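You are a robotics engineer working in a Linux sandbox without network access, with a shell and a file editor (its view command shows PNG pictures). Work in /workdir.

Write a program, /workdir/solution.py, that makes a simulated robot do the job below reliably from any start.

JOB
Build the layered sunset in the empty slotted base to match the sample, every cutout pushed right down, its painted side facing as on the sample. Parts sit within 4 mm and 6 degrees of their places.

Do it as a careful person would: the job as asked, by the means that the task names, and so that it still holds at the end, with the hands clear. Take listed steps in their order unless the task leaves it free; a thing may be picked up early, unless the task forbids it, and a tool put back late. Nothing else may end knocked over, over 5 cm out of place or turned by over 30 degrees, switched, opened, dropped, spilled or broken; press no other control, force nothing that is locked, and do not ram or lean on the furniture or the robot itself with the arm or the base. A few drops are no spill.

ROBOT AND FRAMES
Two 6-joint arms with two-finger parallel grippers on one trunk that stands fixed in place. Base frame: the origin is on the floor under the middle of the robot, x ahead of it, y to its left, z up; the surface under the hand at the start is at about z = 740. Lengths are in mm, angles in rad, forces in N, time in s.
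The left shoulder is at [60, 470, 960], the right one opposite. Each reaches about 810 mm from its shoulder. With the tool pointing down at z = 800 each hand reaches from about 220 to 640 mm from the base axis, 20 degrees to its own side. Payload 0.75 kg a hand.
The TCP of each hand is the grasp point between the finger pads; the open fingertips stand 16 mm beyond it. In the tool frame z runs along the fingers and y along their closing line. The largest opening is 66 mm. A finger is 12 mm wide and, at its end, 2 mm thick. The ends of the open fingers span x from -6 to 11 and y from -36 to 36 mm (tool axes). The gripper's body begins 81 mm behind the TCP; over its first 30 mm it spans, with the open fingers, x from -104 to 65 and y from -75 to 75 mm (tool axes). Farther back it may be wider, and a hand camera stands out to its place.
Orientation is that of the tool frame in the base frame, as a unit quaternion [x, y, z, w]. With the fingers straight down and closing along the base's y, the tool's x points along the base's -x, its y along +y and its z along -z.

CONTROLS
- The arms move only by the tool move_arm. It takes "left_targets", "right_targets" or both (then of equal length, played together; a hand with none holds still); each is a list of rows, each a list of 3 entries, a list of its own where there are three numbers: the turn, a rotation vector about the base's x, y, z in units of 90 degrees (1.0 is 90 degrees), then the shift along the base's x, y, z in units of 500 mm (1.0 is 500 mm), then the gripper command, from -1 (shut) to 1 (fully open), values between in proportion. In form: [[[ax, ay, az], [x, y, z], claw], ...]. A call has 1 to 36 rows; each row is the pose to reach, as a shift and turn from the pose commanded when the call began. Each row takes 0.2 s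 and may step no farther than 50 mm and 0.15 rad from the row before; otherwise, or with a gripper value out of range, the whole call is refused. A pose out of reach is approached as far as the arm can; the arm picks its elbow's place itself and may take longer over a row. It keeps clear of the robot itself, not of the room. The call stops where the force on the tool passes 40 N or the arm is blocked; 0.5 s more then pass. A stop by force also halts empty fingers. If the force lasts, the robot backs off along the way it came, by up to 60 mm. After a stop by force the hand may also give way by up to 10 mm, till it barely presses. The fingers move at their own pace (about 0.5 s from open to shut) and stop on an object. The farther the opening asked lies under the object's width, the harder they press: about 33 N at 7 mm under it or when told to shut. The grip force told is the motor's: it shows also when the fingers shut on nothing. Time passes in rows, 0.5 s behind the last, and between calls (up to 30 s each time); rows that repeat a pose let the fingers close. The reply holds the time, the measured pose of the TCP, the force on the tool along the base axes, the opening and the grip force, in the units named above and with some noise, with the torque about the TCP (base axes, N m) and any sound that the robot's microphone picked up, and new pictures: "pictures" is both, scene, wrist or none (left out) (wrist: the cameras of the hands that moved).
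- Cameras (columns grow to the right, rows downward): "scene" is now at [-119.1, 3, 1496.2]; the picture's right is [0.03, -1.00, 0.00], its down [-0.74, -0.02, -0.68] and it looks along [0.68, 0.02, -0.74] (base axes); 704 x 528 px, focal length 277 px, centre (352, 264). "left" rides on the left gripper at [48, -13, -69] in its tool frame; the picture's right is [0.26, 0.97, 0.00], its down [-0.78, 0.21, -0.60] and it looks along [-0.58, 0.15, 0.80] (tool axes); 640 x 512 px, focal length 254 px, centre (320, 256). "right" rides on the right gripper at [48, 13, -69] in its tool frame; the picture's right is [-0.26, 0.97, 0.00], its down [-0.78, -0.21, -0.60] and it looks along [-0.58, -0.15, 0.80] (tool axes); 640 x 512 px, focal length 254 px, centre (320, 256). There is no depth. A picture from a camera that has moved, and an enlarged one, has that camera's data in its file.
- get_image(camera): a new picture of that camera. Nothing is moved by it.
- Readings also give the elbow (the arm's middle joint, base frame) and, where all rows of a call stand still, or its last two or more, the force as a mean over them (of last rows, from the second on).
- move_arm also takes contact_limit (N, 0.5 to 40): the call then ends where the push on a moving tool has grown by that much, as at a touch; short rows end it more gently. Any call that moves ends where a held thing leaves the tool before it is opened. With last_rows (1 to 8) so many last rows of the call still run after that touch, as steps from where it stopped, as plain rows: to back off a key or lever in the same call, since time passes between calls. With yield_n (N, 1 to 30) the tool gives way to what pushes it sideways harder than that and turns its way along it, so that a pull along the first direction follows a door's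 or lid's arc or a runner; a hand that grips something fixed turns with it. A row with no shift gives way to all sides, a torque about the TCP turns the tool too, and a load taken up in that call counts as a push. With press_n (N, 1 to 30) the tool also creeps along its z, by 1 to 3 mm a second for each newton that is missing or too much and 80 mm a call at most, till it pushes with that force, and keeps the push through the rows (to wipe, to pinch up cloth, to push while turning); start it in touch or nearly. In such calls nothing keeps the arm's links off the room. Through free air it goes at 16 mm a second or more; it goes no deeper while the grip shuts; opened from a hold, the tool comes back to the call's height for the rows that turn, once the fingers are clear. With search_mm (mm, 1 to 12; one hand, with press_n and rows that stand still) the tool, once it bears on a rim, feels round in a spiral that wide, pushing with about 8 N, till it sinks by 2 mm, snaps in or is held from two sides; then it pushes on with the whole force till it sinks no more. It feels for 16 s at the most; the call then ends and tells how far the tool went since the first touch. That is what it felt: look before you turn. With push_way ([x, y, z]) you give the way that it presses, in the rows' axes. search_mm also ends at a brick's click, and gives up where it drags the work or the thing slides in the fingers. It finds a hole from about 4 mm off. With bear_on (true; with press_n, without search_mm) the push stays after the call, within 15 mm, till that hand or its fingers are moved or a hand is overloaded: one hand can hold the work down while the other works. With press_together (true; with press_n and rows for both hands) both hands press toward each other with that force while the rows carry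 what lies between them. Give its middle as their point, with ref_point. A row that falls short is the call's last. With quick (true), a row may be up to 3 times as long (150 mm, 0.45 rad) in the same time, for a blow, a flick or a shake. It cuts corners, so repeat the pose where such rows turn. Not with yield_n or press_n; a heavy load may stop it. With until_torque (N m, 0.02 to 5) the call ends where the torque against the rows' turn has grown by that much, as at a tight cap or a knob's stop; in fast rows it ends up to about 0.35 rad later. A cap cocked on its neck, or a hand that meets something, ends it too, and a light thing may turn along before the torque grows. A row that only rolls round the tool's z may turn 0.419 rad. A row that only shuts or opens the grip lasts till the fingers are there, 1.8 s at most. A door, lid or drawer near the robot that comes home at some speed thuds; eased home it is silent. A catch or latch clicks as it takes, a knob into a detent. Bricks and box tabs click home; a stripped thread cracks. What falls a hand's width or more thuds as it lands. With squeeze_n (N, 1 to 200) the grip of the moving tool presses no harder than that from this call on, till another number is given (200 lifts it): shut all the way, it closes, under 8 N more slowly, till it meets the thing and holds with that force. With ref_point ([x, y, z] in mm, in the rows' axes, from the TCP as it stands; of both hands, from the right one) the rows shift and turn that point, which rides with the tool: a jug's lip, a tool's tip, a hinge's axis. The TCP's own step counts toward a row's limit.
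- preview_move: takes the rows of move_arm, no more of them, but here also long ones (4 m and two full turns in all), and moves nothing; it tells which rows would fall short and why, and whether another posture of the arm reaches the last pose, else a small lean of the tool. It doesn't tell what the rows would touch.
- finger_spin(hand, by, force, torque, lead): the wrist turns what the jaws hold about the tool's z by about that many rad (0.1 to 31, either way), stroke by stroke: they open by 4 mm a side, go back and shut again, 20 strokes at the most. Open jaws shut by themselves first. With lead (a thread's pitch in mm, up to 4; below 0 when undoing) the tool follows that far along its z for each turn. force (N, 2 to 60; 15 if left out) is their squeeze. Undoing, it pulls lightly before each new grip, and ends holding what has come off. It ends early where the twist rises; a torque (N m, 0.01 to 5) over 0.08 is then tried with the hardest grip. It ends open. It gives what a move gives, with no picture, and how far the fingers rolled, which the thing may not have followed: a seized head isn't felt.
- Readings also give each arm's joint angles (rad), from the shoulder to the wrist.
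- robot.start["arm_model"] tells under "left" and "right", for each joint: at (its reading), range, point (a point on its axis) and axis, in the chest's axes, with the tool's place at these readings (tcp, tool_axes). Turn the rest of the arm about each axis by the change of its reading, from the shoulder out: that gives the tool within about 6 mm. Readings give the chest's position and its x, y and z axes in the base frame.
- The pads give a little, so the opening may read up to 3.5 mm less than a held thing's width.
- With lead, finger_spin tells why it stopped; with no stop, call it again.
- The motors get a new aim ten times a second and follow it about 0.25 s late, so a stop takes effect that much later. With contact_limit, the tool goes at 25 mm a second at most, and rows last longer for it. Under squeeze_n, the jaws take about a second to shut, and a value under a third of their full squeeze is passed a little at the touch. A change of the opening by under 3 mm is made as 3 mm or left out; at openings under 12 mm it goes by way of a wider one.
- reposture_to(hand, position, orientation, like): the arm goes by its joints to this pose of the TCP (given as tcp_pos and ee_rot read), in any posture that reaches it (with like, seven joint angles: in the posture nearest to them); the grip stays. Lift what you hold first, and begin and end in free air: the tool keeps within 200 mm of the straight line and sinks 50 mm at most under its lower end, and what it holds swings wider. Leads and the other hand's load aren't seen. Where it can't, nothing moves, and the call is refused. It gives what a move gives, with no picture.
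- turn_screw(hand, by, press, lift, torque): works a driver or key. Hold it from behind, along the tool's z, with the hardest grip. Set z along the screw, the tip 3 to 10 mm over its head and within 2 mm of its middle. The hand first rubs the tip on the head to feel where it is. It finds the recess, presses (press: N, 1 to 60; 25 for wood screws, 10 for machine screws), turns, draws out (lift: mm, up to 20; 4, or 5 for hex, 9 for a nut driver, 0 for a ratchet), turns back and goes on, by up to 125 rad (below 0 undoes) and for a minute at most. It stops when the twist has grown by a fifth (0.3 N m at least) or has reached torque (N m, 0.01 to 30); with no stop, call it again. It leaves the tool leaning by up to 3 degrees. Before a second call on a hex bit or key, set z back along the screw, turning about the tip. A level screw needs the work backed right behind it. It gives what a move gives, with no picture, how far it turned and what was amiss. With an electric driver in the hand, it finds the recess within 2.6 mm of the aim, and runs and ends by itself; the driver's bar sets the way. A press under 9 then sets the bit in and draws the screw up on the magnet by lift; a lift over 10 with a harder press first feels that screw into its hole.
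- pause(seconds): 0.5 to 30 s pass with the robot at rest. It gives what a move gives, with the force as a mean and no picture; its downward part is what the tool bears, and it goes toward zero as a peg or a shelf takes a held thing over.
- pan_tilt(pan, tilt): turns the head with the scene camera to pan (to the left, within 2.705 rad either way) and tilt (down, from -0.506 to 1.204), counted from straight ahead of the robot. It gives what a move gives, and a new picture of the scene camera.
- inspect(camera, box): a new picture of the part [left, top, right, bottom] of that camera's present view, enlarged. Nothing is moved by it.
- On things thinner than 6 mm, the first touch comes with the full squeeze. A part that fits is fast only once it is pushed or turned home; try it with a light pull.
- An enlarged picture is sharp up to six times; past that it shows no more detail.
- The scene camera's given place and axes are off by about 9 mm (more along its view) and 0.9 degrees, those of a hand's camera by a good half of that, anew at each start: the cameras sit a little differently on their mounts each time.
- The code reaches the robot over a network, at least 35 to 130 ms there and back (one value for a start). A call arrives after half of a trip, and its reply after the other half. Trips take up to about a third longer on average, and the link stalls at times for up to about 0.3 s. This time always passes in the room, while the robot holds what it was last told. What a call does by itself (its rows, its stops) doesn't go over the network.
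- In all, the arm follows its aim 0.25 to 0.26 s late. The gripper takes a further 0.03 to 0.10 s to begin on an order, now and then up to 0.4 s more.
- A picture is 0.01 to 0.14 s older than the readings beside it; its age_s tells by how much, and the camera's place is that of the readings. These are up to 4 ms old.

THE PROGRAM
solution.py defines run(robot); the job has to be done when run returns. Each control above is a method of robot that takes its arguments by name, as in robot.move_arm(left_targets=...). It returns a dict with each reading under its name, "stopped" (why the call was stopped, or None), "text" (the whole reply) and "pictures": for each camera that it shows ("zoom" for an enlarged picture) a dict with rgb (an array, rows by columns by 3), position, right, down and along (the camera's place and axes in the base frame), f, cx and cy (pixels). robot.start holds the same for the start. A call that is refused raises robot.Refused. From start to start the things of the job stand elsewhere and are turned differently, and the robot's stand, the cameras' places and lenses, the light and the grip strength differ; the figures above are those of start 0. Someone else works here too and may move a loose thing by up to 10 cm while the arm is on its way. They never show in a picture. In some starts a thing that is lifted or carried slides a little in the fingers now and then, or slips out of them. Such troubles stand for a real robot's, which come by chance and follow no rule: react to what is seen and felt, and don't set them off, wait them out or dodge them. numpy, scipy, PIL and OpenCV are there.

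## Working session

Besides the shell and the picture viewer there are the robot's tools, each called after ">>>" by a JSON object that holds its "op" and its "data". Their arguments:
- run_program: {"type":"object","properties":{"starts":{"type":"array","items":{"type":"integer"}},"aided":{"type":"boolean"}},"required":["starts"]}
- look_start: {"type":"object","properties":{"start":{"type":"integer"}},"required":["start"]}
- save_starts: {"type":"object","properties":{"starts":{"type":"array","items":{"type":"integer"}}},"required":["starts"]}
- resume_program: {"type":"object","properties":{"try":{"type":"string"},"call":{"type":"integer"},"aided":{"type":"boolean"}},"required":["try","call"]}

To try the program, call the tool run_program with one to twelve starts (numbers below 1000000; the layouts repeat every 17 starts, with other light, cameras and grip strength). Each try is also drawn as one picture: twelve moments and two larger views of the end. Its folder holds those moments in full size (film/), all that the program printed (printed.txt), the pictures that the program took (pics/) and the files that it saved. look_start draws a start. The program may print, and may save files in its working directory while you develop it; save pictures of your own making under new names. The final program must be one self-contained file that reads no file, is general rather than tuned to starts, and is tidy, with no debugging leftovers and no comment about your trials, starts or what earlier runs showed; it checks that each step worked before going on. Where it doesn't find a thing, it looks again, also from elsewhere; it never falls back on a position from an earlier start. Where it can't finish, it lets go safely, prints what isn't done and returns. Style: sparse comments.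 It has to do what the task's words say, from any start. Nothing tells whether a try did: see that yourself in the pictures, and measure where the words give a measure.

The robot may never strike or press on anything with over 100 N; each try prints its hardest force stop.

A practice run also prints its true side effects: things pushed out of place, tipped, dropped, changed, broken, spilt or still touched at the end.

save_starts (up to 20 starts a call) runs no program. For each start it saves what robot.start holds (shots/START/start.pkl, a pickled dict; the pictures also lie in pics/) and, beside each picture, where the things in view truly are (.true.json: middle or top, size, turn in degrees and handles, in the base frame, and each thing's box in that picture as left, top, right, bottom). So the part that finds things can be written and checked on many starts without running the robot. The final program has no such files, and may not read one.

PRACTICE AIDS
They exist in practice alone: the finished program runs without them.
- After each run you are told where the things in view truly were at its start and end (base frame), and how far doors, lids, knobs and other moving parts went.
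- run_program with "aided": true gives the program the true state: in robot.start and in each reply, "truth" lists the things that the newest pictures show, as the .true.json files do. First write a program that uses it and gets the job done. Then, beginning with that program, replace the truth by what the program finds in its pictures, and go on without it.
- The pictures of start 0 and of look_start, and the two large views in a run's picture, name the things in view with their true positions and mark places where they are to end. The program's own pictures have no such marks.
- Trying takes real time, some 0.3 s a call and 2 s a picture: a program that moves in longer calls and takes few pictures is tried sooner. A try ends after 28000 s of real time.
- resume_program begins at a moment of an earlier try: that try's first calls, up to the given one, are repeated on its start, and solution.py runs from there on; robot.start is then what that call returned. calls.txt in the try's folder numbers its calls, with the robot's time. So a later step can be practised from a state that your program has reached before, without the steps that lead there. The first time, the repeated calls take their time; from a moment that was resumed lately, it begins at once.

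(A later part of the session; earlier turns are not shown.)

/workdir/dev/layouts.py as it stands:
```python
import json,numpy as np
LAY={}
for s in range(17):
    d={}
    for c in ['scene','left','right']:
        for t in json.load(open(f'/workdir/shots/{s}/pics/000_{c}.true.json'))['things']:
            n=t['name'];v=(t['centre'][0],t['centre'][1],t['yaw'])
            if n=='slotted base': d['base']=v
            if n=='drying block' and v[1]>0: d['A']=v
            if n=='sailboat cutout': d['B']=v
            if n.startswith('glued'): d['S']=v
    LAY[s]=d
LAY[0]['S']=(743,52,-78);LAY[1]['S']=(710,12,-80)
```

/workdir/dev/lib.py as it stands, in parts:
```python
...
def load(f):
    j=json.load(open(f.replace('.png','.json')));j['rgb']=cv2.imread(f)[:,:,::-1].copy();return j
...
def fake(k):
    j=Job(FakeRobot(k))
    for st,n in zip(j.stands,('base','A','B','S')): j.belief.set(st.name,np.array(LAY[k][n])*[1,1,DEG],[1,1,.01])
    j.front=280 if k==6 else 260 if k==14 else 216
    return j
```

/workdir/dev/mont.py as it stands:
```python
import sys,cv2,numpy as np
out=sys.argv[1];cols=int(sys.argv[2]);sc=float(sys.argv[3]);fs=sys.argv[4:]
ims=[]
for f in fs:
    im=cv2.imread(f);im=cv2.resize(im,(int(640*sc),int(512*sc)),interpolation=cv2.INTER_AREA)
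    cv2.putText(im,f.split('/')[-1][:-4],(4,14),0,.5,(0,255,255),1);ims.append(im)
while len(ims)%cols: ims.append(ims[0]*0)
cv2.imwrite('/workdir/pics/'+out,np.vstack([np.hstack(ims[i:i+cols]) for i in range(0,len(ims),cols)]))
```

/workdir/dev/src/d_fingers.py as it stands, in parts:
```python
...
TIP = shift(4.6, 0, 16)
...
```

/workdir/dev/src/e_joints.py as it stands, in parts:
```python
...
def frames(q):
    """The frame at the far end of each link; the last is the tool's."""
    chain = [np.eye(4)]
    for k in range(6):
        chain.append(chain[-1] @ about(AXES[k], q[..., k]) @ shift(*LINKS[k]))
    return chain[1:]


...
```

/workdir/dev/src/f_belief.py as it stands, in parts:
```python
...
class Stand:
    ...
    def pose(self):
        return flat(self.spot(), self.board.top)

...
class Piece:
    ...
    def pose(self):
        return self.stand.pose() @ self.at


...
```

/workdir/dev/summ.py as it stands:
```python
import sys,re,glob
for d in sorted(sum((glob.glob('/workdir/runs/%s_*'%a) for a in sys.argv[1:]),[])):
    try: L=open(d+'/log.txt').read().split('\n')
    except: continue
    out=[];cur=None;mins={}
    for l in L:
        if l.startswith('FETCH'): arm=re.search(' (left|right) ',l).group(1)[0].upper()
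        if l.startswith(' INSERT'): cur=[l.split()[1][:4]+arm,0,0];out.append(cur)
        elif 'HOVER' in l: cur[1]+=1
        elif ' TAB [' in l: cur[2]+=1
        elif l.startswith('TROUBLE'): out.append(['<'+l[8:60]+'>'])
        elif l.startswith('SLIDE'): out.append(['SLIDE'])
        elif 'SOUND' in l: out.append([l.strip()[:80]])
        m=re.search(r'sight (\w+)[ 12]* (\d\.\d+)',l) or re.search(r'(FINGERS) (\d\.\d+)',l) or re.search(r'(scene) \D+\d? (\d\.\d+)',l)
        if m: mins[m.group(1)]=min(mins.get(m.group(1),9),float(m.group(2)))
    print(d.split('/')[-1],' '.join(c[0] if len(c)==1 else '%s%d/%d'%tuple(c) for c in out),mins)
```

>>> {"op": "run_program", "data": {"starts": [9,10,11,12,13,14,15,16], "aided": true}}

```text
start 9: the program ran to its end; ended at 463 s after 193 calls; force stops 0; side effects: none; picture: runs/028_start9/film.png
truly, at the start (base frame, mm): slotted base middle [448.0, -5.0, 752.0], turned 36.0 degrees; sky panel middle [366.0, 308.0, 828.0], turned -97.0 degrees; lighthouse cutout middle [323.0, 409.0, 793.0], turned -97.0 degrees; cloud cutout middle [313.0, 325.0, 804.0], turned -97.0 degrees; tall pine cutout middle [301.0, 230.0, 791.0], turned -97.0 degrees; hill cutout middle [263.0, 376.0, 773.0], turned -97.0 degrees; short pine cutout middle [247.0, 242.0, 779.0], turned -97.0 degrees; mountain cutout middle [457.0, -286.0, 788.0], turned -74.0 degrees; sun cutout middle [379.0, -215.0, 804.0], turned -74.0 degrees; sailboat cutout middle [404.0, -301.0, 788.0], turned -74.0 degrees; cloud cutout middle [430.0, -388.0, 804.0], turned -74.0 degrees; wave cutout middle [351.0, -317.0, 763.0], turned -74.0 degrees; drying block middle [311.0, 315.0, 750.0], turned -97.0 degrees; drying block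 middle [404.0, -301.0, 750.0], turned -74.0 degrees
truly, at the end (base frame, mm): slotted base middle [317.0, 27.0, 752.0], turned 64.0 degrees; sky panel middle [366.0, 308.0, 828.0], turned -97.0 degrees; lighthouse cutout middle [384.0, 98.0, 797.0], turned 63.0 degrees; cloud cutout middle [323.0, 101.0, 808.0], turned 64.0 degrees; tall pine cutout middle [324.0, -85.0, 795.0], turned 63.0 degrees; hill cutout middle [313.0, -44.0, 777.0], turned 63.0 degrees; short pine cutout middle [347.0, -39.0, 783.0], turned 63.0 degrees; mountain cutout middle [317.0, 27.0, 792.0], turned 64.0 degrees; sun cutout middle [292.0, 39.0, 809.0], turned 64.0 degrees; sailboat cutout middle [403.0, -302.0, 788.0], turned -73.0 degrees; cloud cutout middle [429.0, -388.0, 804.0], turned -73.0 degrees; wave cutout middle [336.0, -273.0, 777.0], turned -73.0 degrees; drying block middle [311.0, 315.0, 750.0], turned -97.0 degrees; drying block middle [403.0, -302.0, 750.0], turned -73.0 degrees
Looking again: a move was stopped: stopped in row 9 (right hand): the held thing left the tool; the commanded pose is now the measured one
calls 193 cpu 41 placed 7

start 10: the program ran to its end; ended at 385 s after 151 calls; force stops 0; side effects: none; picture: runs/028_start10/film.png
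truly, at the start (base frame, mm): slotted base middle [427.0, -1.0, 752.0], turned -37.0 degrees; sky panel middle [341.0, 320.0, 828.0], turned -95.0 degrees; lighthouse cutout middle [294.0, 419.0, 793.0], turned -95.0 degrees; cloud cutout middle [287.0, 335.0, 804.0], turned -95.0 degrees; tall pine cutout middle [279.0, 240.0, 791.0], turned -95.0 degrees; hill cutout middle [236.0, 384.0, 773.0], turned -95.0 degrees; short pine cutout middle [225.0, 250.0, 779.0], turned -95.0 degrees; mountain cutout middle [437.0, -347.0, 788.0], turned -110.0 degrees; sun cutout middle [416.0, -244.0, 804.0], turned -110.0 degrees; sailboat cutout middle [385.0, -328.0, 788.0], turned -110.0 degrees; cloud cutout middle [355.0, -413.0, 804.0], turned -110.0 degrees; wave cutout middle [334.0, -310.0, 763.0], turned -110.0 degrees; drying block middle [286.0, 325.0, 750.0], turned -95.0 degrees; drying block middle [385.0, -328.0, 750.0], turned -110.0 degrees
truly, at the end (base frame, mm): slotted base middle [310.0, -24.0, 752.0], turned -64.0 degrees; sky panel middle [340.0, 320.0, 828.0], turned -95.0 degrees; lighthouse cutout middle [327.0, -118.0, 798.0], turned -64.0 degrees; cloud cutout middle [286.0, 335.0, 804.0], turned -95.0 degrees; tall pine cutout middle [278.0, 240.0, 791.0], turned -95.0 degrees; hill cutout middle [235.0, 385.0, 773.0], turned -95.0 degrees; short pine cutout middle [240.0, -7.0, 783.0], turned -63.0 degrees; mountain cutout middle [436.0, -347.0, 788.0], turned -110.0 degrees; sun cutout middle [415.0, -244.0, 804.0], turned -110.0 degrees; sailboat cutout middle [384.0, -329.0, 788.0], turned -110.0 degrees; cloud cutout middle [354.0, -414.0, 804.0], turned -110.0 degrees; wave cutout middle [283.0, -95.0, 767.0], turned -64.0 degrees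; drying block middle [285.0, 325.0, 750.0], turned -95.0 degrees; drying block middle [384.0, -329.0, 750.0], turned -110.0 degrees
Looking again: the fingers do not get round the hill
Looking again: the fingers do not get round the hill
Looking again: the fingers do not get round the hill
Looking again: the fingers do not get round the hill
Looking again: the fingers do not get round the hill
Looking again: the fingers do not get round the hill
calls 151 cpu 54 placed 3

start 11: the program ran to its end; ended at 612 s after 237 calls; force stops 0; side effects: none; picture: runs/028_start11/film.png
truly, at the start (base frame, mm): slotted base middle [369.0, 66.0, 752.0], turned 90.0 degrees; sky panel middle [421.0, 416.0, 828.0], turned -84.0 degrees; lighthouse cutout middle [356.0, 505.0, 793.0], turned -84.0 degrees; cloud cutout middle [365.0, 421.0, 804.0], turned -84.0 degrees; tall pine cutout middle [375.0, 326.0, 791.0], turned -84.0 degrees; hill cutout middle [306.0, 460.0, 773.0], turned -84.0 degrees; short pine cutout middle [319.0, 325.0, 779.0], turned -84.0 degrees; mountain cutout middle [537.0, -248.0, 788.0], turned -109.0 degrees; sun cutout middle [515.0, -145.0, 804.0], turned -109.0 degrees; sailboat cutout middle [485.0, -230.0, 788.0], turned -109.0 degrees; cloud cutout middle [456.0, -315.0, 804.0], turned -109.0 degrees; wave cutout middle [434.0, -211.0, 763.0], turned -109.0 degrees; drying block middle [366.0, 411.0, 750.0], turned -84.0 degrees; drying block middle [485.0, -230.0, 750.0], turned -109.0 degrees; glued sunset sample middle [593.0, 166.0, 862.0], turned -70.0 degrees
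truly, at the end (base frame, mm): slotted base middle [273.0, -30.0, 752.0], turned 85.0 degrees; sky panel middle [217.0, -25.0, 832.0], turned 85.0 degrees; lighthouse cutout middle [309.0, 59.0, 797.0], turned 86.0 degrees; cloud cutout middle [251.0, 40.0, 808.0], turned 85.0 degrees; tall pine cutout middle [320.0, -132.0, 795.0], turned 85.0 degrees; hill cutout middle [295.0, -98.0, 777.0], turned 85.0 degrees; short pine cutout middle [325.0, -81.0, 783.0], turned 85.0 degrees; mountain cutout middle [273.0, -30.0, 792.0], turned 85.0 degrees; sun cutout middle [245.0, -28.0, 808.0], turned 85.0 degrees; sailboat cutout middle [303.0, -7.0, 792.0], turned 85.0 degrees; cloud cutout middle [239.0, -96.0, 808.0], turned 85.0 degrees; wave cutout middle [333.0, 16.0, 767.0], turned 85.0 degrees; drying block middle [365.0, 411.0, 750.0], turned -84.0 degrees
calls 237 cpu 50 placed 11

start 12: the program ran to its end; ended at 432 s after 156 calls; force stops 0; side effects: bay waves is still touched; picture: runs/028_start12/film.png
truly, at the start (base frame, mm): slotted base middle [345.0, 44.0, 752.0], turned -170.0 degrees; sky panel middle [363.0, 348.0, 828.0], turned -73.0 degrees; lighthouse cutout middle [282.0, 423.0, 793.0], turned -73.0 degrees; cloud cutout middle [307.0, 341.0, 804.0], turned -73.0 degrees; tall pine cutout middle [335.0, 250.0, 791.0], turned -73.0 degrees; hill cutout middle [242.0, 368.0, 773.0], turned -73.0 degrees; short pine cutout middle [281.0, 239.0, 779.0], turned -73.0 degrees; mountain cutout middle [476.0, -299.0, 788.0], turned -106.0 degrees; sun cutout middle [449.0, -197.0, 804.0], turned -106.0 degrees; sailboat cutout middle [424.0, -283.0, 788.0], turned -106.0 degrees; cloud cutout middle [399.0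, -370.0, 804.0], turned -106.0 degrees; wave cutout middle [371.0, -268.0, 763.0], turned -106.0 degrees; drying block middle [310.0, 332.0, 750.0], turned -73.0 degrees; drying block middle [424.0, -283.0, 750.0], turned -106.0 degrees; glued sunset sample middle [631.0, 139.0, 862.0], turned -102.0 degrees
truly, at the end (base frame, mm): slotted base middle [339.0, 36.0, 752.0], turned -166.0 degrees; sky panel middle [362.0, 348.0, 828.0], turned -73.0 degrees; lighthouse cutout middle [282.0, 423.0, 793.0], turned -73.0 degrees; cloud cutout middle [307.0, 342.0, 804.0], turned -73.0 degrees; tall pine cutout middle [334.0, 251.0, 791.0], turned -73.0 degrees; hill cutout middle [396.0, 79.0, 777.0], turned -166.0 degrees; short pine cutout middle [371.0, 101.0, 783.0], turned -166.0 degrees; mountain cutout middle [340.0, 37.0, 792.0], turned -166.0 degrees; sun cutout middle [345.0, 9.0, 808.0], turned -167.0 degrees; sailboat cutout middle [422.0, -283.0, 788.0], turned -106.0 degrees; cloud cutout middle [279.0, -7.0, 808.0], turned -167.0 degrees; wave cutout middle [291.0, -471.0, 1062.0], turned -180.0 degrees; drying block middle [310.0, 332.0, 750.0], turned -73.0 degrees; drying block middle [422.0, -283.0, 750.0], turned -106.0 degrees
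Looking again: the base is not where it was
Looking again: the base is not where it was
Looking again: the base is not where it was
Looking again: the base is not where it was
Looking again: the base is not where it was
Looking again: the base is not where it was
calls 156 cpu 49 placed 5

start 13: the program ran to its end; ended at 537 s after 217 calls; force stops 0; side effects: none; picture: runs/028_start13/film.png
truly, at the start (base frame, mm): slotted base middle [430.0, 125.0, 752.0], turned 176.0 degrees; sky panel middle [441.0, 447.0, 828.0], turned -64.0 degrees; lighthouse cutout middle [349.0, 508.0, 793.0], turned -64.0 degrees; cloud cutout middle [387.0, 432.0, 804.0], turned -64.0 degrees; tall pine cutout middle [429.0, 347.0, 791.0], turned -64.0 degrees; hill cutout middle [318.0, 448.0, 773.0], turned -64.0 degrees; short pine cutout middle [377.0, 327.0, 779.0], turned -64.0 degrees; mountain cutout middle [443.0, -106.0, 788.0], turned -66.0 degrees; sun cutout middle [357.0, -46.0, 804.0], turned -66.0 degrees; sailboat cutout middle [393.0, -128.0, 788.0], turned -66.0 degrees; cloud cutout middle [429.0, -210.0, 804.0], turned -66.0 degrees; wave cutout middle [343.0, -150.0, 763.0], turned -66.0 degrees; drying block middle [393.0, -128.0, 750.0], turned -66.0 degrees; drying block middle [391.0, 423.0, 750.0], turned -64.0 degrees; glued sunset sample middle [736.0, 80.0, 862.0], turned -81.0 degrees
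truly, at the end (base frame, mm): slotted base middle [373.0, 183.0, 752.0], turned -157.0 degrees; sky panel middle [395.0, 132.0, 832.0], turned -157.0 degrees; lighthouse cutout middle [278.0, 174.0, 797.0], turned -157.0 degrees; cloud cutout middle [446.0, 183.0, 808.0], turned -157.0 degrees; tall pine cutout middle [441.0, 272.0, 795.0], turned -157.0 degrees; hill cutout middle [423.0, 234.0, 777.0], turned -157.0 degrees; short pine cutout middle [393.0, 252.0, 783.0], turned -157.0 degrees; mountain cutout middle [373.0, 183.0, 792.0], turned -157.0 degrees; sun cutout middle [384.0, 157.0, 808.0], turned -157.0 degrees; sailboat cutout middle [338.0, 199.0, 792.0], turned -157.0 degrees; cloud cutout middle [321.0, 131.0, 808.0], turned -157.0 degrees; wave cutout middle [303.0, 215.0, 767.0], turned -157.0 degrees; drying block middle [390.0, 424.0, 750.0], turned -64.0 degrees
calls 217 cpu 48 placed 11

start 14: the program ran to its end; ended at 595 s after 229 calls; force stops 0; side effects: none; picture: runs/028_start14/film.png
truly, at the start (base frame, mm): slotted base middle [497.0, 16.0, 752.0], turned 175.0 degrees; sky panel middle [478.0, 305.0, 828.0], turned -94.0 degrees; lighthouse cutout middle [430.0, 404.0, 793.0], turned -94.0 degrees; cloud cutout middle [424.0, 319.0, 804.0], turned -94.0 degrees; tall pine cutout middle [417.0, 224.0, 791.0], turned -94.0 degrees; hill cutout middle [372.0, 368.0, 773.0], turned -94.0 degrees; short pine cutout middle [363.0, 233.0, 779.0], turned -94.0 degrees; mountain cutout middle [671.0, -330.0, 788.0], turned -94.0 degrees; sun cutout middle [622.0, -237.0, 804.0], turned -94.0 degrees; sailboat cutout middle [616.0, -327.0, 788.0], turned -94.0 degrees; cloud cutout middle [611.0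, -417.0, 804.0], turned -94.0 degrees; wave cutout middle [561.0, -324.0, 763.0], turned -94.0 degrees; drying block middle [423.0, 309.0, 750.0], turned -94.0 degrees
truly, at the end (base frame, mm): slotted base middle [388.0, 8.0, 752.0], turned -175.0 degrees; sky panel middle [392.0, -48.0, 832.0], turned -175.0 degrees; lighthouse cutout middle [294.0, 29.0, 797.0], turned -175.0 degrees; cloud cutout middle [322.0, -25.0, 808.0], turned -175.0 degrees; tall pine cutout middle [481.0, 72.0, 795.0], turned -175.0 degrees; hill cutout middle [451.0, 41.0, 777.0], turned -175.0 degrees; short pine cutout middle [429.0, 68.0, 783.0], turned -175.0 degrees; mountain cutout middle [388.0, 8.0, 792.0], turned -175.0 degrees; sun cutout middle [390.0, -20.0, 808.0], turned -176.0 degrees; sailboat cutout middle [360.0, 34.0, 792.0], turned -176.0 degrees; cloud cutout middle [458.0, -14.0, 808.0], turned -176.0 degrees; wave cutout middle [331.0, 59.0, 767.0], turned -175.0 degrees; drying block middle [423.0, 310.0, 750.0], turned -94.0 degrees
Looking again: the fingertips slid off the base
Looking again: the base is not where it was
calls 229 cpu 57 placed 11

start 15: the program ran to its end; ended at 585 s after 237 calls; force stops 0; side effects: none; picture: runs/028_start15/film.png
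truly, at the start (base frame, mm): slotted base middle [442.0, 127.0, 752.0], turned -57.0 degrees; sky panel middle [486.0, 445.0, 828.0], turned -92.0 degrees; lighthouse cutout middle [435.0, 542.0, 793.0], turned -92.0 degrees; cloud cutout middle [431.0, 457.0, 804.0], turned -92.0 degrees; tall pine cutout middle [427.0, 362.0, 791.0], turned -92.0 degrees; hill cutout middle [378.0, 504.0, 773.0], turned -92.0 degrees; short pine cutout middle [373.0, 369.0, 779.0], turned -92.0 degrees; mountain cutout middle [346.0, -211.0, 788.0], turned -80.0 degrees; sun cutout middle [276.0, -132.0, 804.0], turned -80.0 degrees; sailboat cutout middle [292.0, -220.0, 788.0], turned -80.0 degrees; cloud cutout middle [307.0, -309.0, 804.0], turned -80.0 degrees; wave cutout middle [238.0, -230.0, 763.0], turned -80.0 degrees; drying block middle [431.0, 447.0, 750.0], turned -92.0 degrees; drying block middle [292.0, -220.0, 750.0], turned -80.0 degrees; glued sunset sample middle [699.0, 54.0, 862.0], turned -84.0 degrees
truly, at the end (base frame, mm): slotted base middle [326.0, 77.0, 752.0], turned -79.0 degrees; sky panel middle [381.0, 88.0, 832.0], turned -79.0 degrees; lighthouse cutout middle [316.0, -19.0, 797.0], turned -78.0 degrees; cloud cutout middle [341.0, 149.0, 808.0], turned -78.0 degrees; tall pine cutout middle [253.0, 163.0, 795.0], turned -79.0 degrees; hill cutout middle [286.0, 137.0, 777.0], turned -79.0 degrees; short pine cutout middle [263.0, 111.0, 783.0], turned -78.0 degrees; mountain cutout middle [326.0, 76.0, 792.0], turned -79.0 degrees; sun cutout middle [354.0, 82.0, 808.0], turned -78.0 degrees; sailboat cutout middle [304.0, 46.0, 792.0], turned -79.0 degrees; cloud cutout middle [367.0, 15.0, 808.0], turned -79.0 degrees; wave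 cutout middle [281.0, 15.0, 767.0], turned -79.0 degrees; drying block middle [430.0, 447.0, 750.0], turned -92.0 degrees; drying block middle [293.0, -220.0, 750.0], turned -80.0 degrees
Looking again: the fingers do not get round the wave
calls 237 cpu 54 placed 11

start 16: the program ran to its end; ended at 536 s after 216 calls; force stops 0; side effects: none; picture: runs/028_start16/film.png
truly, at the start (base frame, mm): slotted base middle [352.0, -26.0, 752.0], turned -154.0 degrees; sky panel middle [460.0, 293.0, 828.0], turned -90.0 degrees; lighthouse cutout middle [405.0, 388.0, 793.0], turned -90.0 degrees; cloud cutout middle [405.0, 303.0, 804.0], turned -90.0 degrees; tall pine cutout middle [406.0, 208.0, 791.0], turned -90.0 degrees; hill cutout middle [350.0, 348.0, 773.0], turned -90.0 degrees; short pine cutout middle [351.0, 213.0, 779.0], turned -90.0 degrees; mountain cutout middle [383.0, -305.0, 788.0], turned -66.0 degrees; sun cutout middle [297.0, -245.0, 804.0], turned -66.0 degrees; sailboat cutout middle [333.0, -327.0, 788.0], turned -66.0 degrees; cloud cutout middle [369.0, -410.0, 804.0], turned -66.0 degrees; wave cutout middle [283.0, -349.0, 763.0], turned -66.0 degrees; drying block middle [405.0, 293.0, 750.0], turned -90.0 degrees; drying block middle [333.0, -327.0, 750.0], turned -66.0 degrees
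truly, at the end (base frame, mm): slotted base middle [330.0, 8.0, 752.0], turned -129.0 degrees; sky panel middle [374.0, -27.0, 832.0], turned -129.0 degrees; lighthouse cutout middle [251.0, -46.0, 797.0], turned -129.0 degrees; cloud cutout middle [394.0, 44.0, 808.0], turned -129.0 degrees; tall pine cutout middle [347.0, 120.0, 795.0], turned -129.0 degrees; hill cutout middle [349.0, 77.0, 777.0], turned -129.0 degrees; short pine cutout middle [315.0, 80.0, 783.0], turned -128.0 degrees; mountain cutout middle [330.0, 8.0, 792.0], turned -129.0 degrees; sun cutout middle [352.0, -10.0, 808.0], turned -129.0 degrees; sailboat cutout middle [292.0, 5.0, 792.0], turned -129.0 degrees; cloud cutout middle [309.0, -63.0, 808.0], turned -128.0 degrees; wave cutout middle [254.0, 2.0, 767.0], turned -129.0 degrees; drying block middle [331.0, -328.0, 750.0], turned -67.0 degrees; drying block middle [404.0, 294.0, 750.0], turned -90.0 degrees
calls 216 cpu 51 placed 11
```

```bash
cd /workdir/dev; python3 summ.py 028
```

```text
028_start10 SLIDE waveR6/3 shorL6/7 lighL8/9 <#103 the fingers do not get round the hill> <#112 the fingers do not get round the hill> <#122 the fingers do not get round the hill> <#131 the fingers do not get round the hill> <#140 the fingers do not get round the hill> <#149 the fingers do not get round the hill> {'scene': 0.8, 'FINGERS': 0.9, 'base': 0.73, 'block': 0.83}
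028_start11 SLIDE waveR1/3 tallL13/7 clouL5/3 hillL1/4 shorL10/5 sailR8/7 lighL1/3 mounR1/5 sunR2/3 clouR2/3 skyL2/3 {'scene': 0.87, 'FINGERS': 0.81, 'base': 0.75, 'block': 0.75}
028_start12 shorL1/3 hillL2/3 mounR7/11 sunR1/3 clouR1/3 waveR4/1 <#106 the base is not where it was> waveR2/1 <#113 the base is not where it was> waveR6/1 <#124 the base is not where it was> waveR5/1 <#134 the base is not where it was> waveR4/1 <#143 the base is not where it was> waveR6/1 <#154 the base is not where it was> {'scene': 0.75, 'FINGERS': 0.9, 'base': 0.24, 'block': 0.86}
028_start13 SLIDE shorL2/3 sunL3/3 waveL12/5 sailL5/3 lighL7/5 hillL1/5 clouR4/3 mounL2/3 clouL3/3 skyL1/3 tallL3/3 {'scene': 0.81, 'FINGERS': 0.87, 'base': 0.77, 'block': 0.81}
028_start14 SLIDE <#21 the fingertips slid off the base> SLIDE <#28 the base is not where it was> SLIDE hillL3/3 shorL1/3 clouR2/3 sailR1/3 waveR6/3 mounR3/3 tallL6/3 lighL3/3 sunR6/3 clouL4/3 skyL1/3 {'scene': 0.79, 'FINGERS': 0.9, 'base': 0.14, 'block': 0.78}
028_start15 SLIDE <#35 the fingers do not get round the wave> waveR5/3 shorL1/3 lighL5/3 hillL1/3 mounR2/3 sunL5/3 clouR3/3 sailR10/5 clouL4/3 skyL6/3 tallL1/3 {'scene': 0.81, 'FINGERS': 0.87, 'base': 0.77, 'block': 0.78}
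028_start16 SLIDE waveR12/9 shorL2/3 lighL2/3 hillL1/3 mounR1/3 sailR6/3 sunR3/3 clouL1/3 clouR3/3 skyL6/3 tallL3/5 {'scene': 0.77, 'FINGERS': 0.9, 'base': 0.75, 'block': 0.78}
028_start9 SLIDE tallL2/3 clouL23/21 hillL8/6 shorL2/3 lighL2/3 mounR1/3 sunR4/3 waveR0/0 <#192 a move was stopped: stopped in row 9 (right han> {'scene': 0.81, 'FINGERS': 0.87, 'base': 0.82, 'block': 0.84}
```

```bash
cd /workdir/dev; sed -n '/^FETCH wave/,/TROUBLE #113/p' ../runs/028_start12/log.txt | grep -v "piece\|scores" | cut -c1-150; echo; sed -n '/^FETCH hill/,/TROUBLE/p' ../runs/028_start10/log.txt | head -22 | cut -c1-150;  grep -A9 '^FETCH sky' ../runs/027_start5/log.txt | cut -c1-150; cd ../runs; python3 ../dev/mont.py t.png 3 0.8 028_start12/o101r.jpg 028_start12/o106r.jpg 028_start10/o099l.jpg
```

```text
FETCH wave right hold [48.  0.  8.] z [-0.29, 0.0, -0.96] D 300 cpu 28
  #95 r n26 miss [ 2.3 -0.1  3.9] [-1 -5 -8 -3  3 -2] [-1 -1  1  1 -1 -1] 
   #95 sight block 2 0.94 n380 [-0.  -0.1 -0.1  0.   0.  -0.1]
  #96 r n9 miss [-0.4 -0.4 -2. ] [ 1  6 -1 -5 -3 10] [ 0  1  1  1 -1 -1] 
   #96 sight block 2 0.91 n317 [-0.3 -0.4 -0.   0.1  0.1  0. ]
  #97 r n3 miss [ 0.6 -1.   0.1] [-1  0 -1 -8  0 11] [ 0  1  1  1 -1 -1] 
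   #97 sight block 2 0.92 n314 [-0.  -0.  -0.1  0.   0.   0. ]
  #99 r n6 miss [-1.2  0.8  1.8] [-1 -5  0  6 10 -7] [ 0 -1 -1 -1  1  1] 
 INSERT wave D 553
  #100 r n31 miss [-2.  1. -2.] [ 5  7 -6 -4  3  2] [ 1  1 -1 -1  1  1] 
   #100 sight base 0.93 n515 [-0.5 -0.   0.  -0.   0.1 -0.1]
  #101 r n9 miss [1.5 0.8 1.5] [-2  1 -7  0  4  6] [ 0  1  1 -1 -1  1] 
   #101 sight base 0.87 n334 [-0.2 -0.2  0.4 -0.1  0.   0. ]
   #101 TAB [[0.4, 0.2, 12.3], [0.2, -0.4, 17.8]] [-0.1 -4.2 -0.4] w 5.0 F [0.7, 0.8, 1.6]
  #102 r n3 miss [ 1.4 -1.4 -0.2] [-3 -3  7 -1 -4  0] [ 0  1  1 -1 -1  1] 
    HOVER [[-1.2, 1.8, 3.4], [-1.2, 1.6, 3.4]]
  #103 r n3 miss [ 1.  -0.8 -0.5] [-3 -2  6  2 -6  0] [ 0  1  1 -1 -1  1] 
    HOVER [[-0.8, 1.1, 2.8], [-0.8, 1.0, 2.9]]
  #104 r n3 miss [0.6 1.3 0.5] [-2  1 -3  3 -4 -4] [ 0  1  1 -1 -1  1] 
    HOVER [[-0.8, -1.5, 3.9], [-0.8, -1.3, 4.0]]
  #105 r n3 miss [ 0.2  0.4 -0.3] [-1 -1  3  0 -6 -2] [ 0  1  1 -1 -1  1] 
    HOVER [[-0.3, -0.7, 3.2], [-0.3, -0.4, 3.2]]
  #106 r n5 miss [ 0.6  0.2 -0.2] [-1  2 -3 -1  2  4] [ 0  1  0  0 -1  1] 
TROUBLE #106 the base is not where it was
   #106 sight base 0.33 n83 [ 0.  -0.1  0.   0.  -0.1  0.2]
  #107 r n29 miss [1.6 0.6 2.1] [ 3  1 -8  0 -1  4] [0 0 0 0 0 0] 
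  scene base 0.85
  scene block 1 0.83
  scene block 2 0.93
  scene sample 0.77
SURVEY [('base', array([ 343.3,   46. , -168.7])), ('block 1', array([306. , 335.5, -72.9])), ('block 2', array([ 423.7, -279. , -105.6])), ('sample',
 INSERT wave D 546
  #109 r n17 miss [-1.8  0.2 -1.3] [ 4  6 -6 -3  7  0] [ 1  1 -1 -1 -1  1] 
   #109 sight base 0.93 n570 [-0.   0.1 -0.  -0.1  0.  -0. ]
  #110 r n9 miss [1.2 1.5 2. ] [ -2   3 -13   2   8   1] [ 0  1  1 -1 -1  1] 
   #110 sight base 0.76 n299 [-0.1 -0.4  0.3  0.   0.1  0.1]
   #110 TAB [[-0.0, -0.9, 13.4], [-0.2, -1.2, 18.1]] [ 0.2 -3.5 -0.2] w 5.0 F [0.2, 1.5, 1.4]
  #111 r n3 miss [0.1 0.9 2. ] [-1 -6  6  0 -8  3] [ 0  1  1 -1 -1  1] 
    HOVER [[-0.3, -1.1, 5.7], [-0.3, -1.1, 5.6]]
  #112 r n3 miss [ 1.  -0.  -0.1] [ 0  0  3 -7 -3  3] [ 0  1  1 -1 -1  1] 
    HOVER [[-1.1, 0.1, 3.9], [-1.1, 0.2, 3.4]]
  #113 r n5 miss [1.5 0.3 0.8] [-1  1 -4 -4  3  5] [ 0  1  0  1 -1  1] 
TROUBLE #113 the base is not where it was

FETCH hill left hold [-20.   0.  20.] z [0.05, 0.0, -1.0] D 183 cpu 26
  #95 l n21 miss [-0.9  0.8  0.5] [  5 -16   8  -2  -5   5] [ 1 -1  1 -1  1  1] 
   #95 sight block 1 0.91 n479 [ 0.1 -0.9  0.2 -0.  -0.1  0.2]
  #96 l n8 miss [-0.9 -0.4 -1. ] [-1  7 -2 -3  2 -2] [ 0  1  1 -1 -1  1] 
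   #96 sight block 1 0.92 n536 [-0.  -0.3  0.1  0.3 -0.1  0. ]
  #97 l n5 miss [-0.1 -1.  17.1] [ -3 -74 -26  19 115 -27] [ 0  1  1 -1 -1  1] 
   #97 sight block 1 0.89 n526 [ 0.1 -0.  -0.1  0.1 -0.  -0. ]
  #98 l n1 miss [-6.   1.1 14.5] [ -1 -67 -14   8 103  -8] [ 1 -1  1  1  1 -1] 
   #98 sight block 1 0.94 n563 [-0.2  0.  -0.1  0.1 -0.1 -0. ]
  #99 l n2 miss [-2.4  1.7  8.4] [  1 -31 -16  13  68 -15] [ 1  1  1 -1 -1  1] 
   #99 sight block 1 0.93 n560 [-0.1  0.1 -0.   0.  -0.   0. ]
  #100 l n1 miss [-1.1  0.   6.9] [  2 -22 -16   3  55  -3] [ 0  1  1 -1 -1  1] 
   #100 sight block 1 0.92 n551 [ 0.1 -0.   0.1  0.  -0.   0. ]
  #101 l n6 miss [-1.3  0.1 18.4] [  3 -79 -28  20 130 -22] [-1  1  1 -1 -1  1] 
   #101 sight block 1 0.91 n546 [-0.   0.1  0.   0.1 -0.   0. ]
  #102 l n1 miss [-7.1  2.5 18.7] [  7 -84 -21   9 134  -1] [-1 -1  1  1  1 -1] 
   #102 sight block 1 0.93 n556 [-0.1 -0.   0.   0.1 -0.1 -0. ]
  #103 l n3 miss [-4.3  1.3 12.3] [  5 -42 -26   6 104  -5] [-1  1  1 -1 -1  1] 
TROUBLE #103 the fingers do not get round the hill
FETCH hill left hold [-20.   0.  20.] z [0.05, 0.0, -1.0] D 181 cpu 31
  #106 l n16 miss [-0.6 -0.2 21.4] [ -1 -24 -59   1  86  -5] [-1 -1  1 -1 -1  1] 
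   #106 sight block 1 0.91 n473 [ 0.2  0.2  0.  -0.  -0.   0. ]
FETCH sky left hold [ 40.   0. 115.] z [-0.41, 0.0, -0.91] D 476 cpu 58
  #190 l n17 miss [-0.9 -1.1 -0.1] [ -3  -3   5   0  -4 -11] [ 1 -1  1  1 -1 -1] 
   #190 sight block 1 0.95 n396 [-0.1 -0.6  0.2 -0.  -0.   0. ]
  #191 l n3 miss [-0.6 -1.4  0.6] [-3  0 -3  0  4 -2] [ 0  1  1  1 -1 -1] 
   #191 sight block 1 0.94 n422 [ 0.2  0.2 -0.3  0.  -0.  -0. ]
  #192 l n7 miss [-0.7 -0.9  1. ] [-2 -3  1 -1  0  1] [ 0  1  1  1 -1 -1] 
   #192 sight block 1 0.95 n512 [-0.  -0.2  0.4 -0.   0.   0. ]
  #194 l n6 miss [-1.7  1.4 -3.8] [ 0  4  8  2 -3 -1] [ 0 -1 -1 -1  1  1] 
 INSERT sky D 586
TROUBLE #194 the left arm has no clear way
```

View /workdir/pics/t.png

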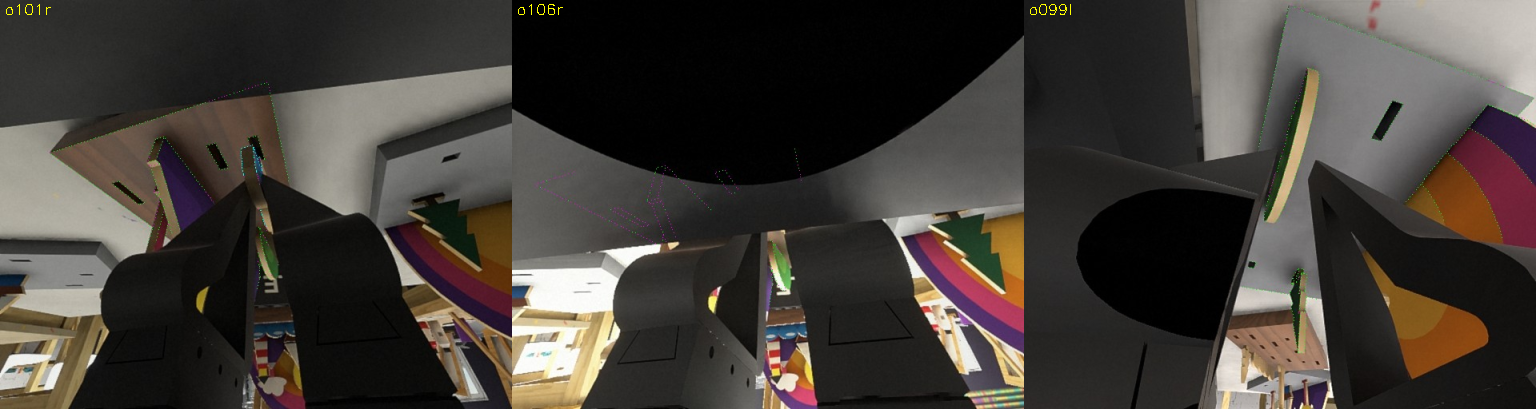

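```bash
cd /workdir/runs; grep -h "^FETCH" 02[78]_*/log.txt | sed 's/cpu.*//' | awk '{print $NF, $0}' | sort -n | uniq | head -12 | cut -c1-90; ls 028_start10/film; python3 ../dev/mont.py t.png 2 0.8 028_start10/film/$(ls 028_start10/film | sed -n 10p) 028_start10/film/$(ls 028_start10/film | sed -n 11p)
```

```text
181 FETCH hill left hold [-20.   0.  20.] z [0.05, 0.0, -1.0] D 181 
182 FETCH hill left hold [-20.   0.  20.] z [0.05, 0.0, -1.0] D 182 
183 FETCH hill left hold [-20.   0.  20.] z [0.05, 0.0, -1.0] D 183 
201 FETCH hill left hold [-20.   0.  20.] z [-0.05, 0.0, -1.0] D 201 
201 FETCH hill left hold [-20.   0.  20.] z [0.05, 0.0, -1.0] D 201 
249 FETCH hill left hold [-20.   0.  20.] z [0.05, 0.0, -1.0] D 249 
252 FETCH lighthouse left hold [ 0.  0. 52.] z [0.62, 0.0, -0.79] D 252 
255 FETCH lighthouse left hold [ 0.  0. 52.] z [0.29, 0.0, -0.96] D 255 
255 FETCH wave right hold [17.  0.  8.] z [-0.05, 0.0, -1.0] D 255 
263 FETCH hill left hold [20.  0. 20.] z [-0.29, 0.0, -0.96] D 263 
266 FETCH short pine left hold [ 0.  0. 32.] z [0.05, 0.0, -1.0] D 266 
277 FETCH cloud left hold [ 0.  0. 81.] z [0.17, 0.0, -0.98] D 277 
00_0s.png
01_24s.png
02_50s.png
03_77s.png
04_106s.png
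05_139s.png
06_165s.png
07_218s.png
08_265s.png
09_314s.png
10_360s.png
11_385s.png
```

View /workdir/pics/t.png

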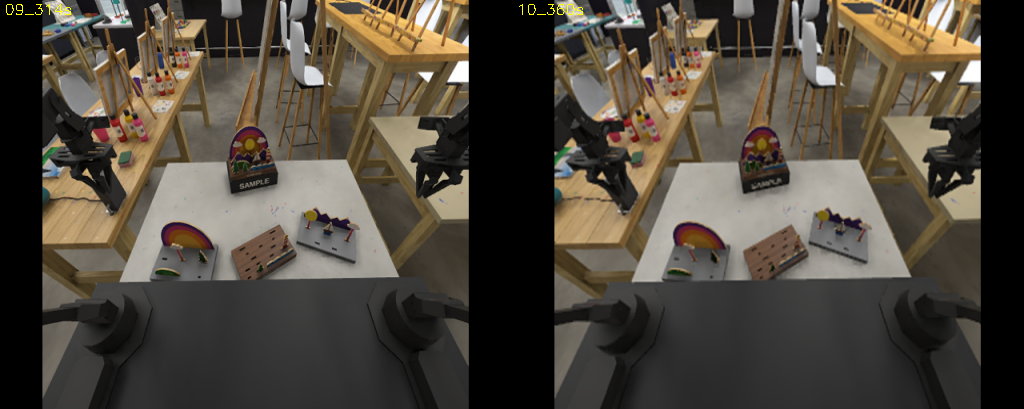

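```bash
cd /workdir/dev; python3 - <<'E'
from lib import *
D=pickle.load(open('../runs/028_start10/moves.pkl','rb'))
for d in D:
    if 95<=d[0]<=107 and d[1]=='left': print(d[0],d[2].round(2),d[3].round(2),d[5],d[6],(frames(d[3])[-1]@TIP)[:3,3]+[60,470,960])
S=pickle.load(open('/workdir/shots/10/start.pkl','rb'));print(S['arm_model']['left']['range'])
j=fake(10);arm=j.arms[0];p=[p for p in j.pieces if p.kind=='hill'][0];print(p.pose()[:3,3])
E
grep -o "clear of[^.]*\." -r ../runs/028_start10/printed.txt | head
```

```text
95 [-0.32 -0.56  2.46 -0.06  1.17  1.3 ] [-0.3  -0.56  2.45 -0.08  1.2   1.33] [3.1, -2.8, 1.3] [-0.02, -0.11, 0.05] [236.36 402.61 937.76]
96 [-0.33 -0.15  2.71 -0.09  0.53  1.34] [-0.31 -0.18  2.7  -0.12  0.58  1.38] [1.5, 0.1, 3.4] [0.03, 0.05, 0.03] [236.75 403.28 806.3 ]
97 [-0.33 -0.03  2.75 -0.12  0.36  1.37] [-0.31 -0.14  2.71 -0.13  0.53  1.39] [1.2, 0.1, 2.8] [0.04, 0.06, 0.03] [236.15 403.28 797.7 ]
98 [-0.33 -0.18  2.72 -0.09  0.52  1.34] [-0.31 -0.26  2.7  -0.11  0.67  1.37] [-0.2, -0.2, -3.1] [-0.04, -0.06, -0.01] [230.07 404.64 820.8 ]
99 [-0.32 -0.13  2.73 -0.1   0.48  1.35] [-0.3  -0.22  2.69 -0.11  0.63  1.37] [-1.2, 0.1, 0.2] [0.02, 0.11, -0.02] [233.86 405.63 814.71]
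100 [-0.33 -0.11  2.73 -0.1   0.46  1.35] [-0.3  -0.21  2.69 -0.12  0.62  1.38] [-0.7, -1.3, 2.6] [0.05, 0.08, 0.03] [235.34 404.23 813.19]
101 [-0.33  0.03  2.76 -0.13  0.29  1.38] [-0.3  -0.14  2.71 -0.13  0.55  1.39] [0.1, -0.9, 1.8] [0.06, 0.05, 0.06] [235.14 404.58 798.7 ]
102 [-0.33 -0.13  2.73 -0.1   0.46  1.34] [-0.3  -0.28  2.69 -0.11  0.7   1.38] [-1.1, 0.2, -3.6] [-0.05, -0.05, -0.03] [229.26 406.24 824.99]
103 [-0.34 -0.08  2.74 -0.1   0.42  1.35] [-0.3  -0.23  2.69 -0.12  0.67  1.38] [-0.6, 1.1, 2.2] [0.0, 0.05, 0.03] [232.02 405.27 818.5 ]
104 [-0.02 -0.47  1.96 -0.01  1.62 -0.04] [ 0.   -0.46  1.85 -0.04  1.73 -0.02] [-1.6, -0.5, -2.4] [0.06, 0.01, -0.01] [ 276.98  461.51 1093.52]
106 [-0.33 -0.55  2.5  -0.06  1.11  1.3 ] [-0.3  -0.58  2.39 -0.08  1.28  1.32] [2.3, -0.2, 1.9] [0.02, 0.06, 0.06] [235.02 402.04 957.96]
107 [-0.33 -0.1   2.75 -0.09  0.43  1.34] [-0.3  -0.26  2.69 -0.1   0.68  1.36] [0.4, -0.5, 1.5] [0.05, 0.07, 0.04] [232.84 406.16 822.12]
[[-3.05433, 3.05433], [-1.81514, 1.22173], [0.0, 0.0], [0.03491, 3.10669], [-3.05433, 3.05433], [-1.8326, 2.19911], [-3.05433, 3.05433]]
[236.   384.58 760.  ]
```

```bash
cd /workdir/runs; for r in 027_start2 027_start3 027_start6 028_start14; do echo == $r; grep -E "SLIDE|HOOK|draw|TROUB|sight base 0.[0-5]" $r/log.txt | tr -s ' ' | cut -c1-190; done
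```

```text
== 027_start2
SLIDE [478.1 81.6 -31.3] -> [338.1 -30.4 -61.3]
 HOOK [-2.5 0.6 -4.9] [-0.9, -1.2, 4.4] [-0.0, 1.0, 0.0]
 HOOK [-0.9 -0.1 -2.1] [-1.1, 0.1, 4.5] [-0.94, 0.34, 0.0]
TROUBLE #21 the fingertips slid off the base
 #21 draw lag [13. 8.6 3.2] ([-75.0, 56.0], [-6.1, 0.0, -5.4], [4.3, 4.7, 7.4]) ([91.0, -52.0], [-8.8, -42.0, -22.5], [2.1, 1.6, -0.9])
SLIDE [467. 71.5 -33. ] -> [327. -26.5 -63. ]
 HOOK [-2.5 0.6 -5.1] [-1.2, 0.5, 3.8] [-0.01, 1.0, 0.0]
 HOOK [ 0.7 -1.2 -0.6] [-1.1, 0.4, 4.3] [-0.95, 0.3, 0.0]
 HOOK [-0.1 -0.1 -2.1] [0.1, -1.1, 5.5] [-0.95, 0.3, 0.0]
TROUBLE #38 the fingertips slid off the base
 #38 draw lag [14.4 8.9 3.8] ([-75.0, 56.0], [-6.8, -0.0, -5.6], [5.3, 5.0, 9.8]) ([91.0, -52.0], [-8.8, -42.7, -22.2], [2.0, 2.2, -1.4])
SLIDE [457.1 64.4 -33.8] -> [317.1 -5.6 -63.8]
 HOOK [-3.1 0.8 -4.6] [-2.7, 0.3, 4.4] [-0.02, 1.0, 0.0]
 HOOK [-0.8 -2.1 0.3] [-3.5, -3.1, 9.3] [-0.96, 0.26, 0.0]
 HOOK [ 0.5 -0.9 -2.1] [-5.9, -6.1, 7.8] [-0.96, 0.26, 0.0]
 #55 draw lag [-0.8 -4. -0.7] ([-75.0, 56.0], [-10.3, 0.5, -5.4], [3.8, -2.7, 2.9]) ([91.0, -52.0], [-7.4, -0.9, -2.2], [8.2, 8.7, 5.9])
 #56 draw lag [-0.3 -6.3 -0.3] ([-75.0, 56.0], [-10.6, 0.2, -5.0], [3.0, -3.9, 2.9]) ([91.0, -52.0], [-5.9, -0.9, -2.2], [8.5, 7.6, 6.1])
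 #57 draw lag [-0.1 -6.1 -0.1] ([-75.0, 56.0], [-10.6, -0.0, -4.8], [3.2, -1.7, 4.3]) ([91.0, -52.0], [-2.6, -0.9, -2.2], [7.5, 6.4, 4.5])
 #58 draw lag [-0.9 -4.9 -0.1] ([-75.0, 56.0], [-10.4, -0.0, -5.1], [2.9, 0.1, 6.4]) ([91.0, -52.0], [1.8, -0.9, -2.1], [7.6, 5.8, 5.7])
 #59 draw lag [-0.1 -2.9 0.5] ([-75.0, 56.0], [-9.9, 0.3, -5.7], [1.7, 0.4, 7.5]) ([91.0, -52.0], [3.0, -1.0, -2.1], [8.8, 5.0, 4.1])
 #60 draw lag [ 2.2 -0.7 0.3] ([-75.0, 56.0], [-9.8, 0.3, -5.8], [0.6, 6.8, 14.6]) ([91.0, -52.0], [4.3, -1.1, -1.9], [9.3, 5.6, 4.9])
== 027_start3
SLIDE [376.9 -66.9 192.4] -> [334.9 -24.9 182.4]
 HOOK [ 0.1 -2. 0.2] [-1.7, 4.3, 10.6] [-0.99, 0.13, 0.0]
 HOOK [-0. -0.4 -2.3] [-3.1, 5.0, 5.8] [-0.99, 0.13, 0.0]
 HOOK [-0.6 3.6 0.3] [-0.6, -2.7, 11.7] [0.61, -0.8, 0.0]
 HOOK [ 2.6 0.5 -2.7] [-1.6, -2.8, 10.7] [0.61, -0.8, 0.0]
TROUBLE #27 the base is not where it was
 #27 sight base 0.40 n50 [-8. -0.6 0.2 -0. 0. -1.2]
 #27 draw lag [ 0.9 1.2 -5. ] ([91.0, -52.0], [13.9, -9.0, -14.6], [-0.1, -2.4, -0.5]) ([-84.0, 53.0], [-11.3, 9.1, -2.3], [11.1, -0.9, 6.9])
SLIDE [ 371.9 -61.3 -170.5] -> [ 329.9 -19.3 -180.5]
 HOOK [ 0.7 -0.5 -2.3] [-0.8, 0.2, 8.4] [-1.0, 0.07, 0.0]
 HOOK [ 1.5 0.7 -2.4] [-1.1, -0.2, 9.9] [0.65, -0.76, 0.0]
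 #41 draw lag [ 8.4 -1.1 -2.9] ([90.0, -52.0], [8.9, -0.9, -1.6], [5.7, -11.0, 3.3]) ([-83.0, 53.0], [10.5, 0.8, -2.1], [4.4, -0.7, 9.1])
TROUBLE #42 the fingertips slid off the base
 #42 draw lag [17.5 -7.7 -1.6] ([90.0, -52.0], [18.1, -12.0, 0.0], [4.2, -5.3, 7.4]) ([-83.0, 53.0], [12.2, 1.0, -2.2], [11.0, 1.4, 4.0])
== 027_start6
SLIDE [452.2 77.3 -5.3] -> [396.2 35.3 -5.3]
 HOOK [-1.6 0.4 -4.2] [-0.5, 0.1, 5.4] [0.19, 0.98, 0.0]
 HOOK [-2. -0.9 -2.1] [-0.9, -2.4, 7.6] [-0.92, 0.4, 0.0]
TROUBLE #21 the fingertips slid off the base
 #21 draw lag [19.3 14. 1.4] ([84.0, 55.0], [-11.1, -0.5, -3.9], [11.5, -0.3, 5.2]) ([-96.0, -52.0], [-22.7, -26.1, -4.6], [3.6, 2.0, 9.4])
SLIDE [441.8 69. -3.8] -> [371.8 27. -3.8]
TROUBLE #28 the base is not where it was
 #28 sight base 0.13 n42 [ 0. 0.3 -0.7 0.1 0. 0. ]
SLIDE [526.7 35.2 -0.1] -> [372.7 35.2 -0.1]
 HOOK [0.7 2.2 0.3] [-8.6, 5.5, 8.8] [0.88, 0.47, 0.0]
 HOOK [0.1 2. 0.3] [4.7, -1.5, 10.2] [0.88, 0.47, 0.0]
 HOOK [ 0.2 0.6 -2. ] [-8.5, 5.4, 7.0] [0.88, 0.47, 0.0]
 HOOK [-0.9 -0.3 -3.4] [-3.7, -5.4, 7.5] [-0.18, 0.98, 0.0]
 #45 draw lag [13. 1.3 4.7] ([82.0, 52.0], [-12.7, 0.5, -2.0], [13.1, -3.8, 5.4]) ([-46.0, 1.0], [-9.0, -2.2, -2.0], [9.2, 5.9, 6.4])
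 #46 draw lag [22.7 1.2 8.6] ([82.0, 52.0], [-13.1, 0.4, -2.0], [10.1, -2.7, 9.0]) ([-46.0, 1.0], [-10.1, -2.8, -1.1], [11.2, 5.4, 6.5])
 #47 draw lag [26.9 1.1 11. ] ([82.0, 52.0], [-13.2, 0.4, -2.0], [7.6, 0.6, 9.2]) ([-46.0, 1.0], [-10.3, -0.5, -0.8], [11.9, 5.0, 6.6])
TROUBLE #48 the fingertips slid off the base
 #48 draw lag [37.9 3.6 13.2] ([82.0, 52.0], [-13.5, 0.5, -1.9], [13.6, -2.0, 6.6]) ([-46.0, 1.0], [-33.7, 10.8, 0.4], [4.6, 1.1, 11.0])
== 028_start14
SLIDE [ 495.1 28.6 -183.7] -> [ 369.1 42.6 -173.7]
 HOOK [ 1.2 0.1 -3. ] [-5.7, 4.3, 6.7] [-0.3, -0.96, 0.0]
 HOOK [ 1.7 1.1 -1.6] [-0.2, 0.4, 5.9] [0.82, -0.57, 0.0]
TROUBLE #21 the fingertips slid off the base
 #21 draw lag [15.8 -5. 0.5] ([-102.0, -55.0], [19.0, -8.6, 0.7], [7.5, -4.6, 8.9]) ([77.0, 52.0], [12.5, 1.4, -1.2], [11.8, 9.4, 2.7])
SLIDE [ 476.4 24.3 -180.7] -> [ 378.4 24.3 -180.7]
TROUBLE #28 the base is not where it was
 #28 sight base 0.14 n52 [ 2.1 -0.8 -1.7 -0.1 0.1 0. ]
SLIDE [ 392.4 61.8 -180.4] -> [ 378.4 19.8 -180.4]
 HOOK [-2.3 -2. 0.4] [-0.8, 2.6, 12.5] [-0.69, -0.72, 0.0]
 HOOK [ 1.6 -0.5 -2.3] [-4.8, 4.8, 9.1] [-0.69, -0.72, 0.0]
 HOOK [-0.6 2.3 0.4] [-2.8, -7.8, 11.0] [0.88, -0.47, 0.0]
 HOOK [ 1.5 0.7 -2. ] [-0.2, 0.5, 7.7] [0.88, -0.47, 0.0]
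 #45 draw lag [5.5 2.4 3.4] ([-95.0, -25.0], [2.4, -0.3, -2.3], [-3.5, 10.3, 16.1]) ([78.0, 52.0], [12.4, 1.4, -1.4], [6.4, 13.2, 4.4])
 #46 draw lag [9.4 1.6 4.8] ([-95.0, -25.0], [3.2, 0.1, -2.1], [-4.6, 10.0, 16.8]) ([78.0, 52.0], [12.2, 1.3, -1.7], [6.8, 12.0, 3.6])
```

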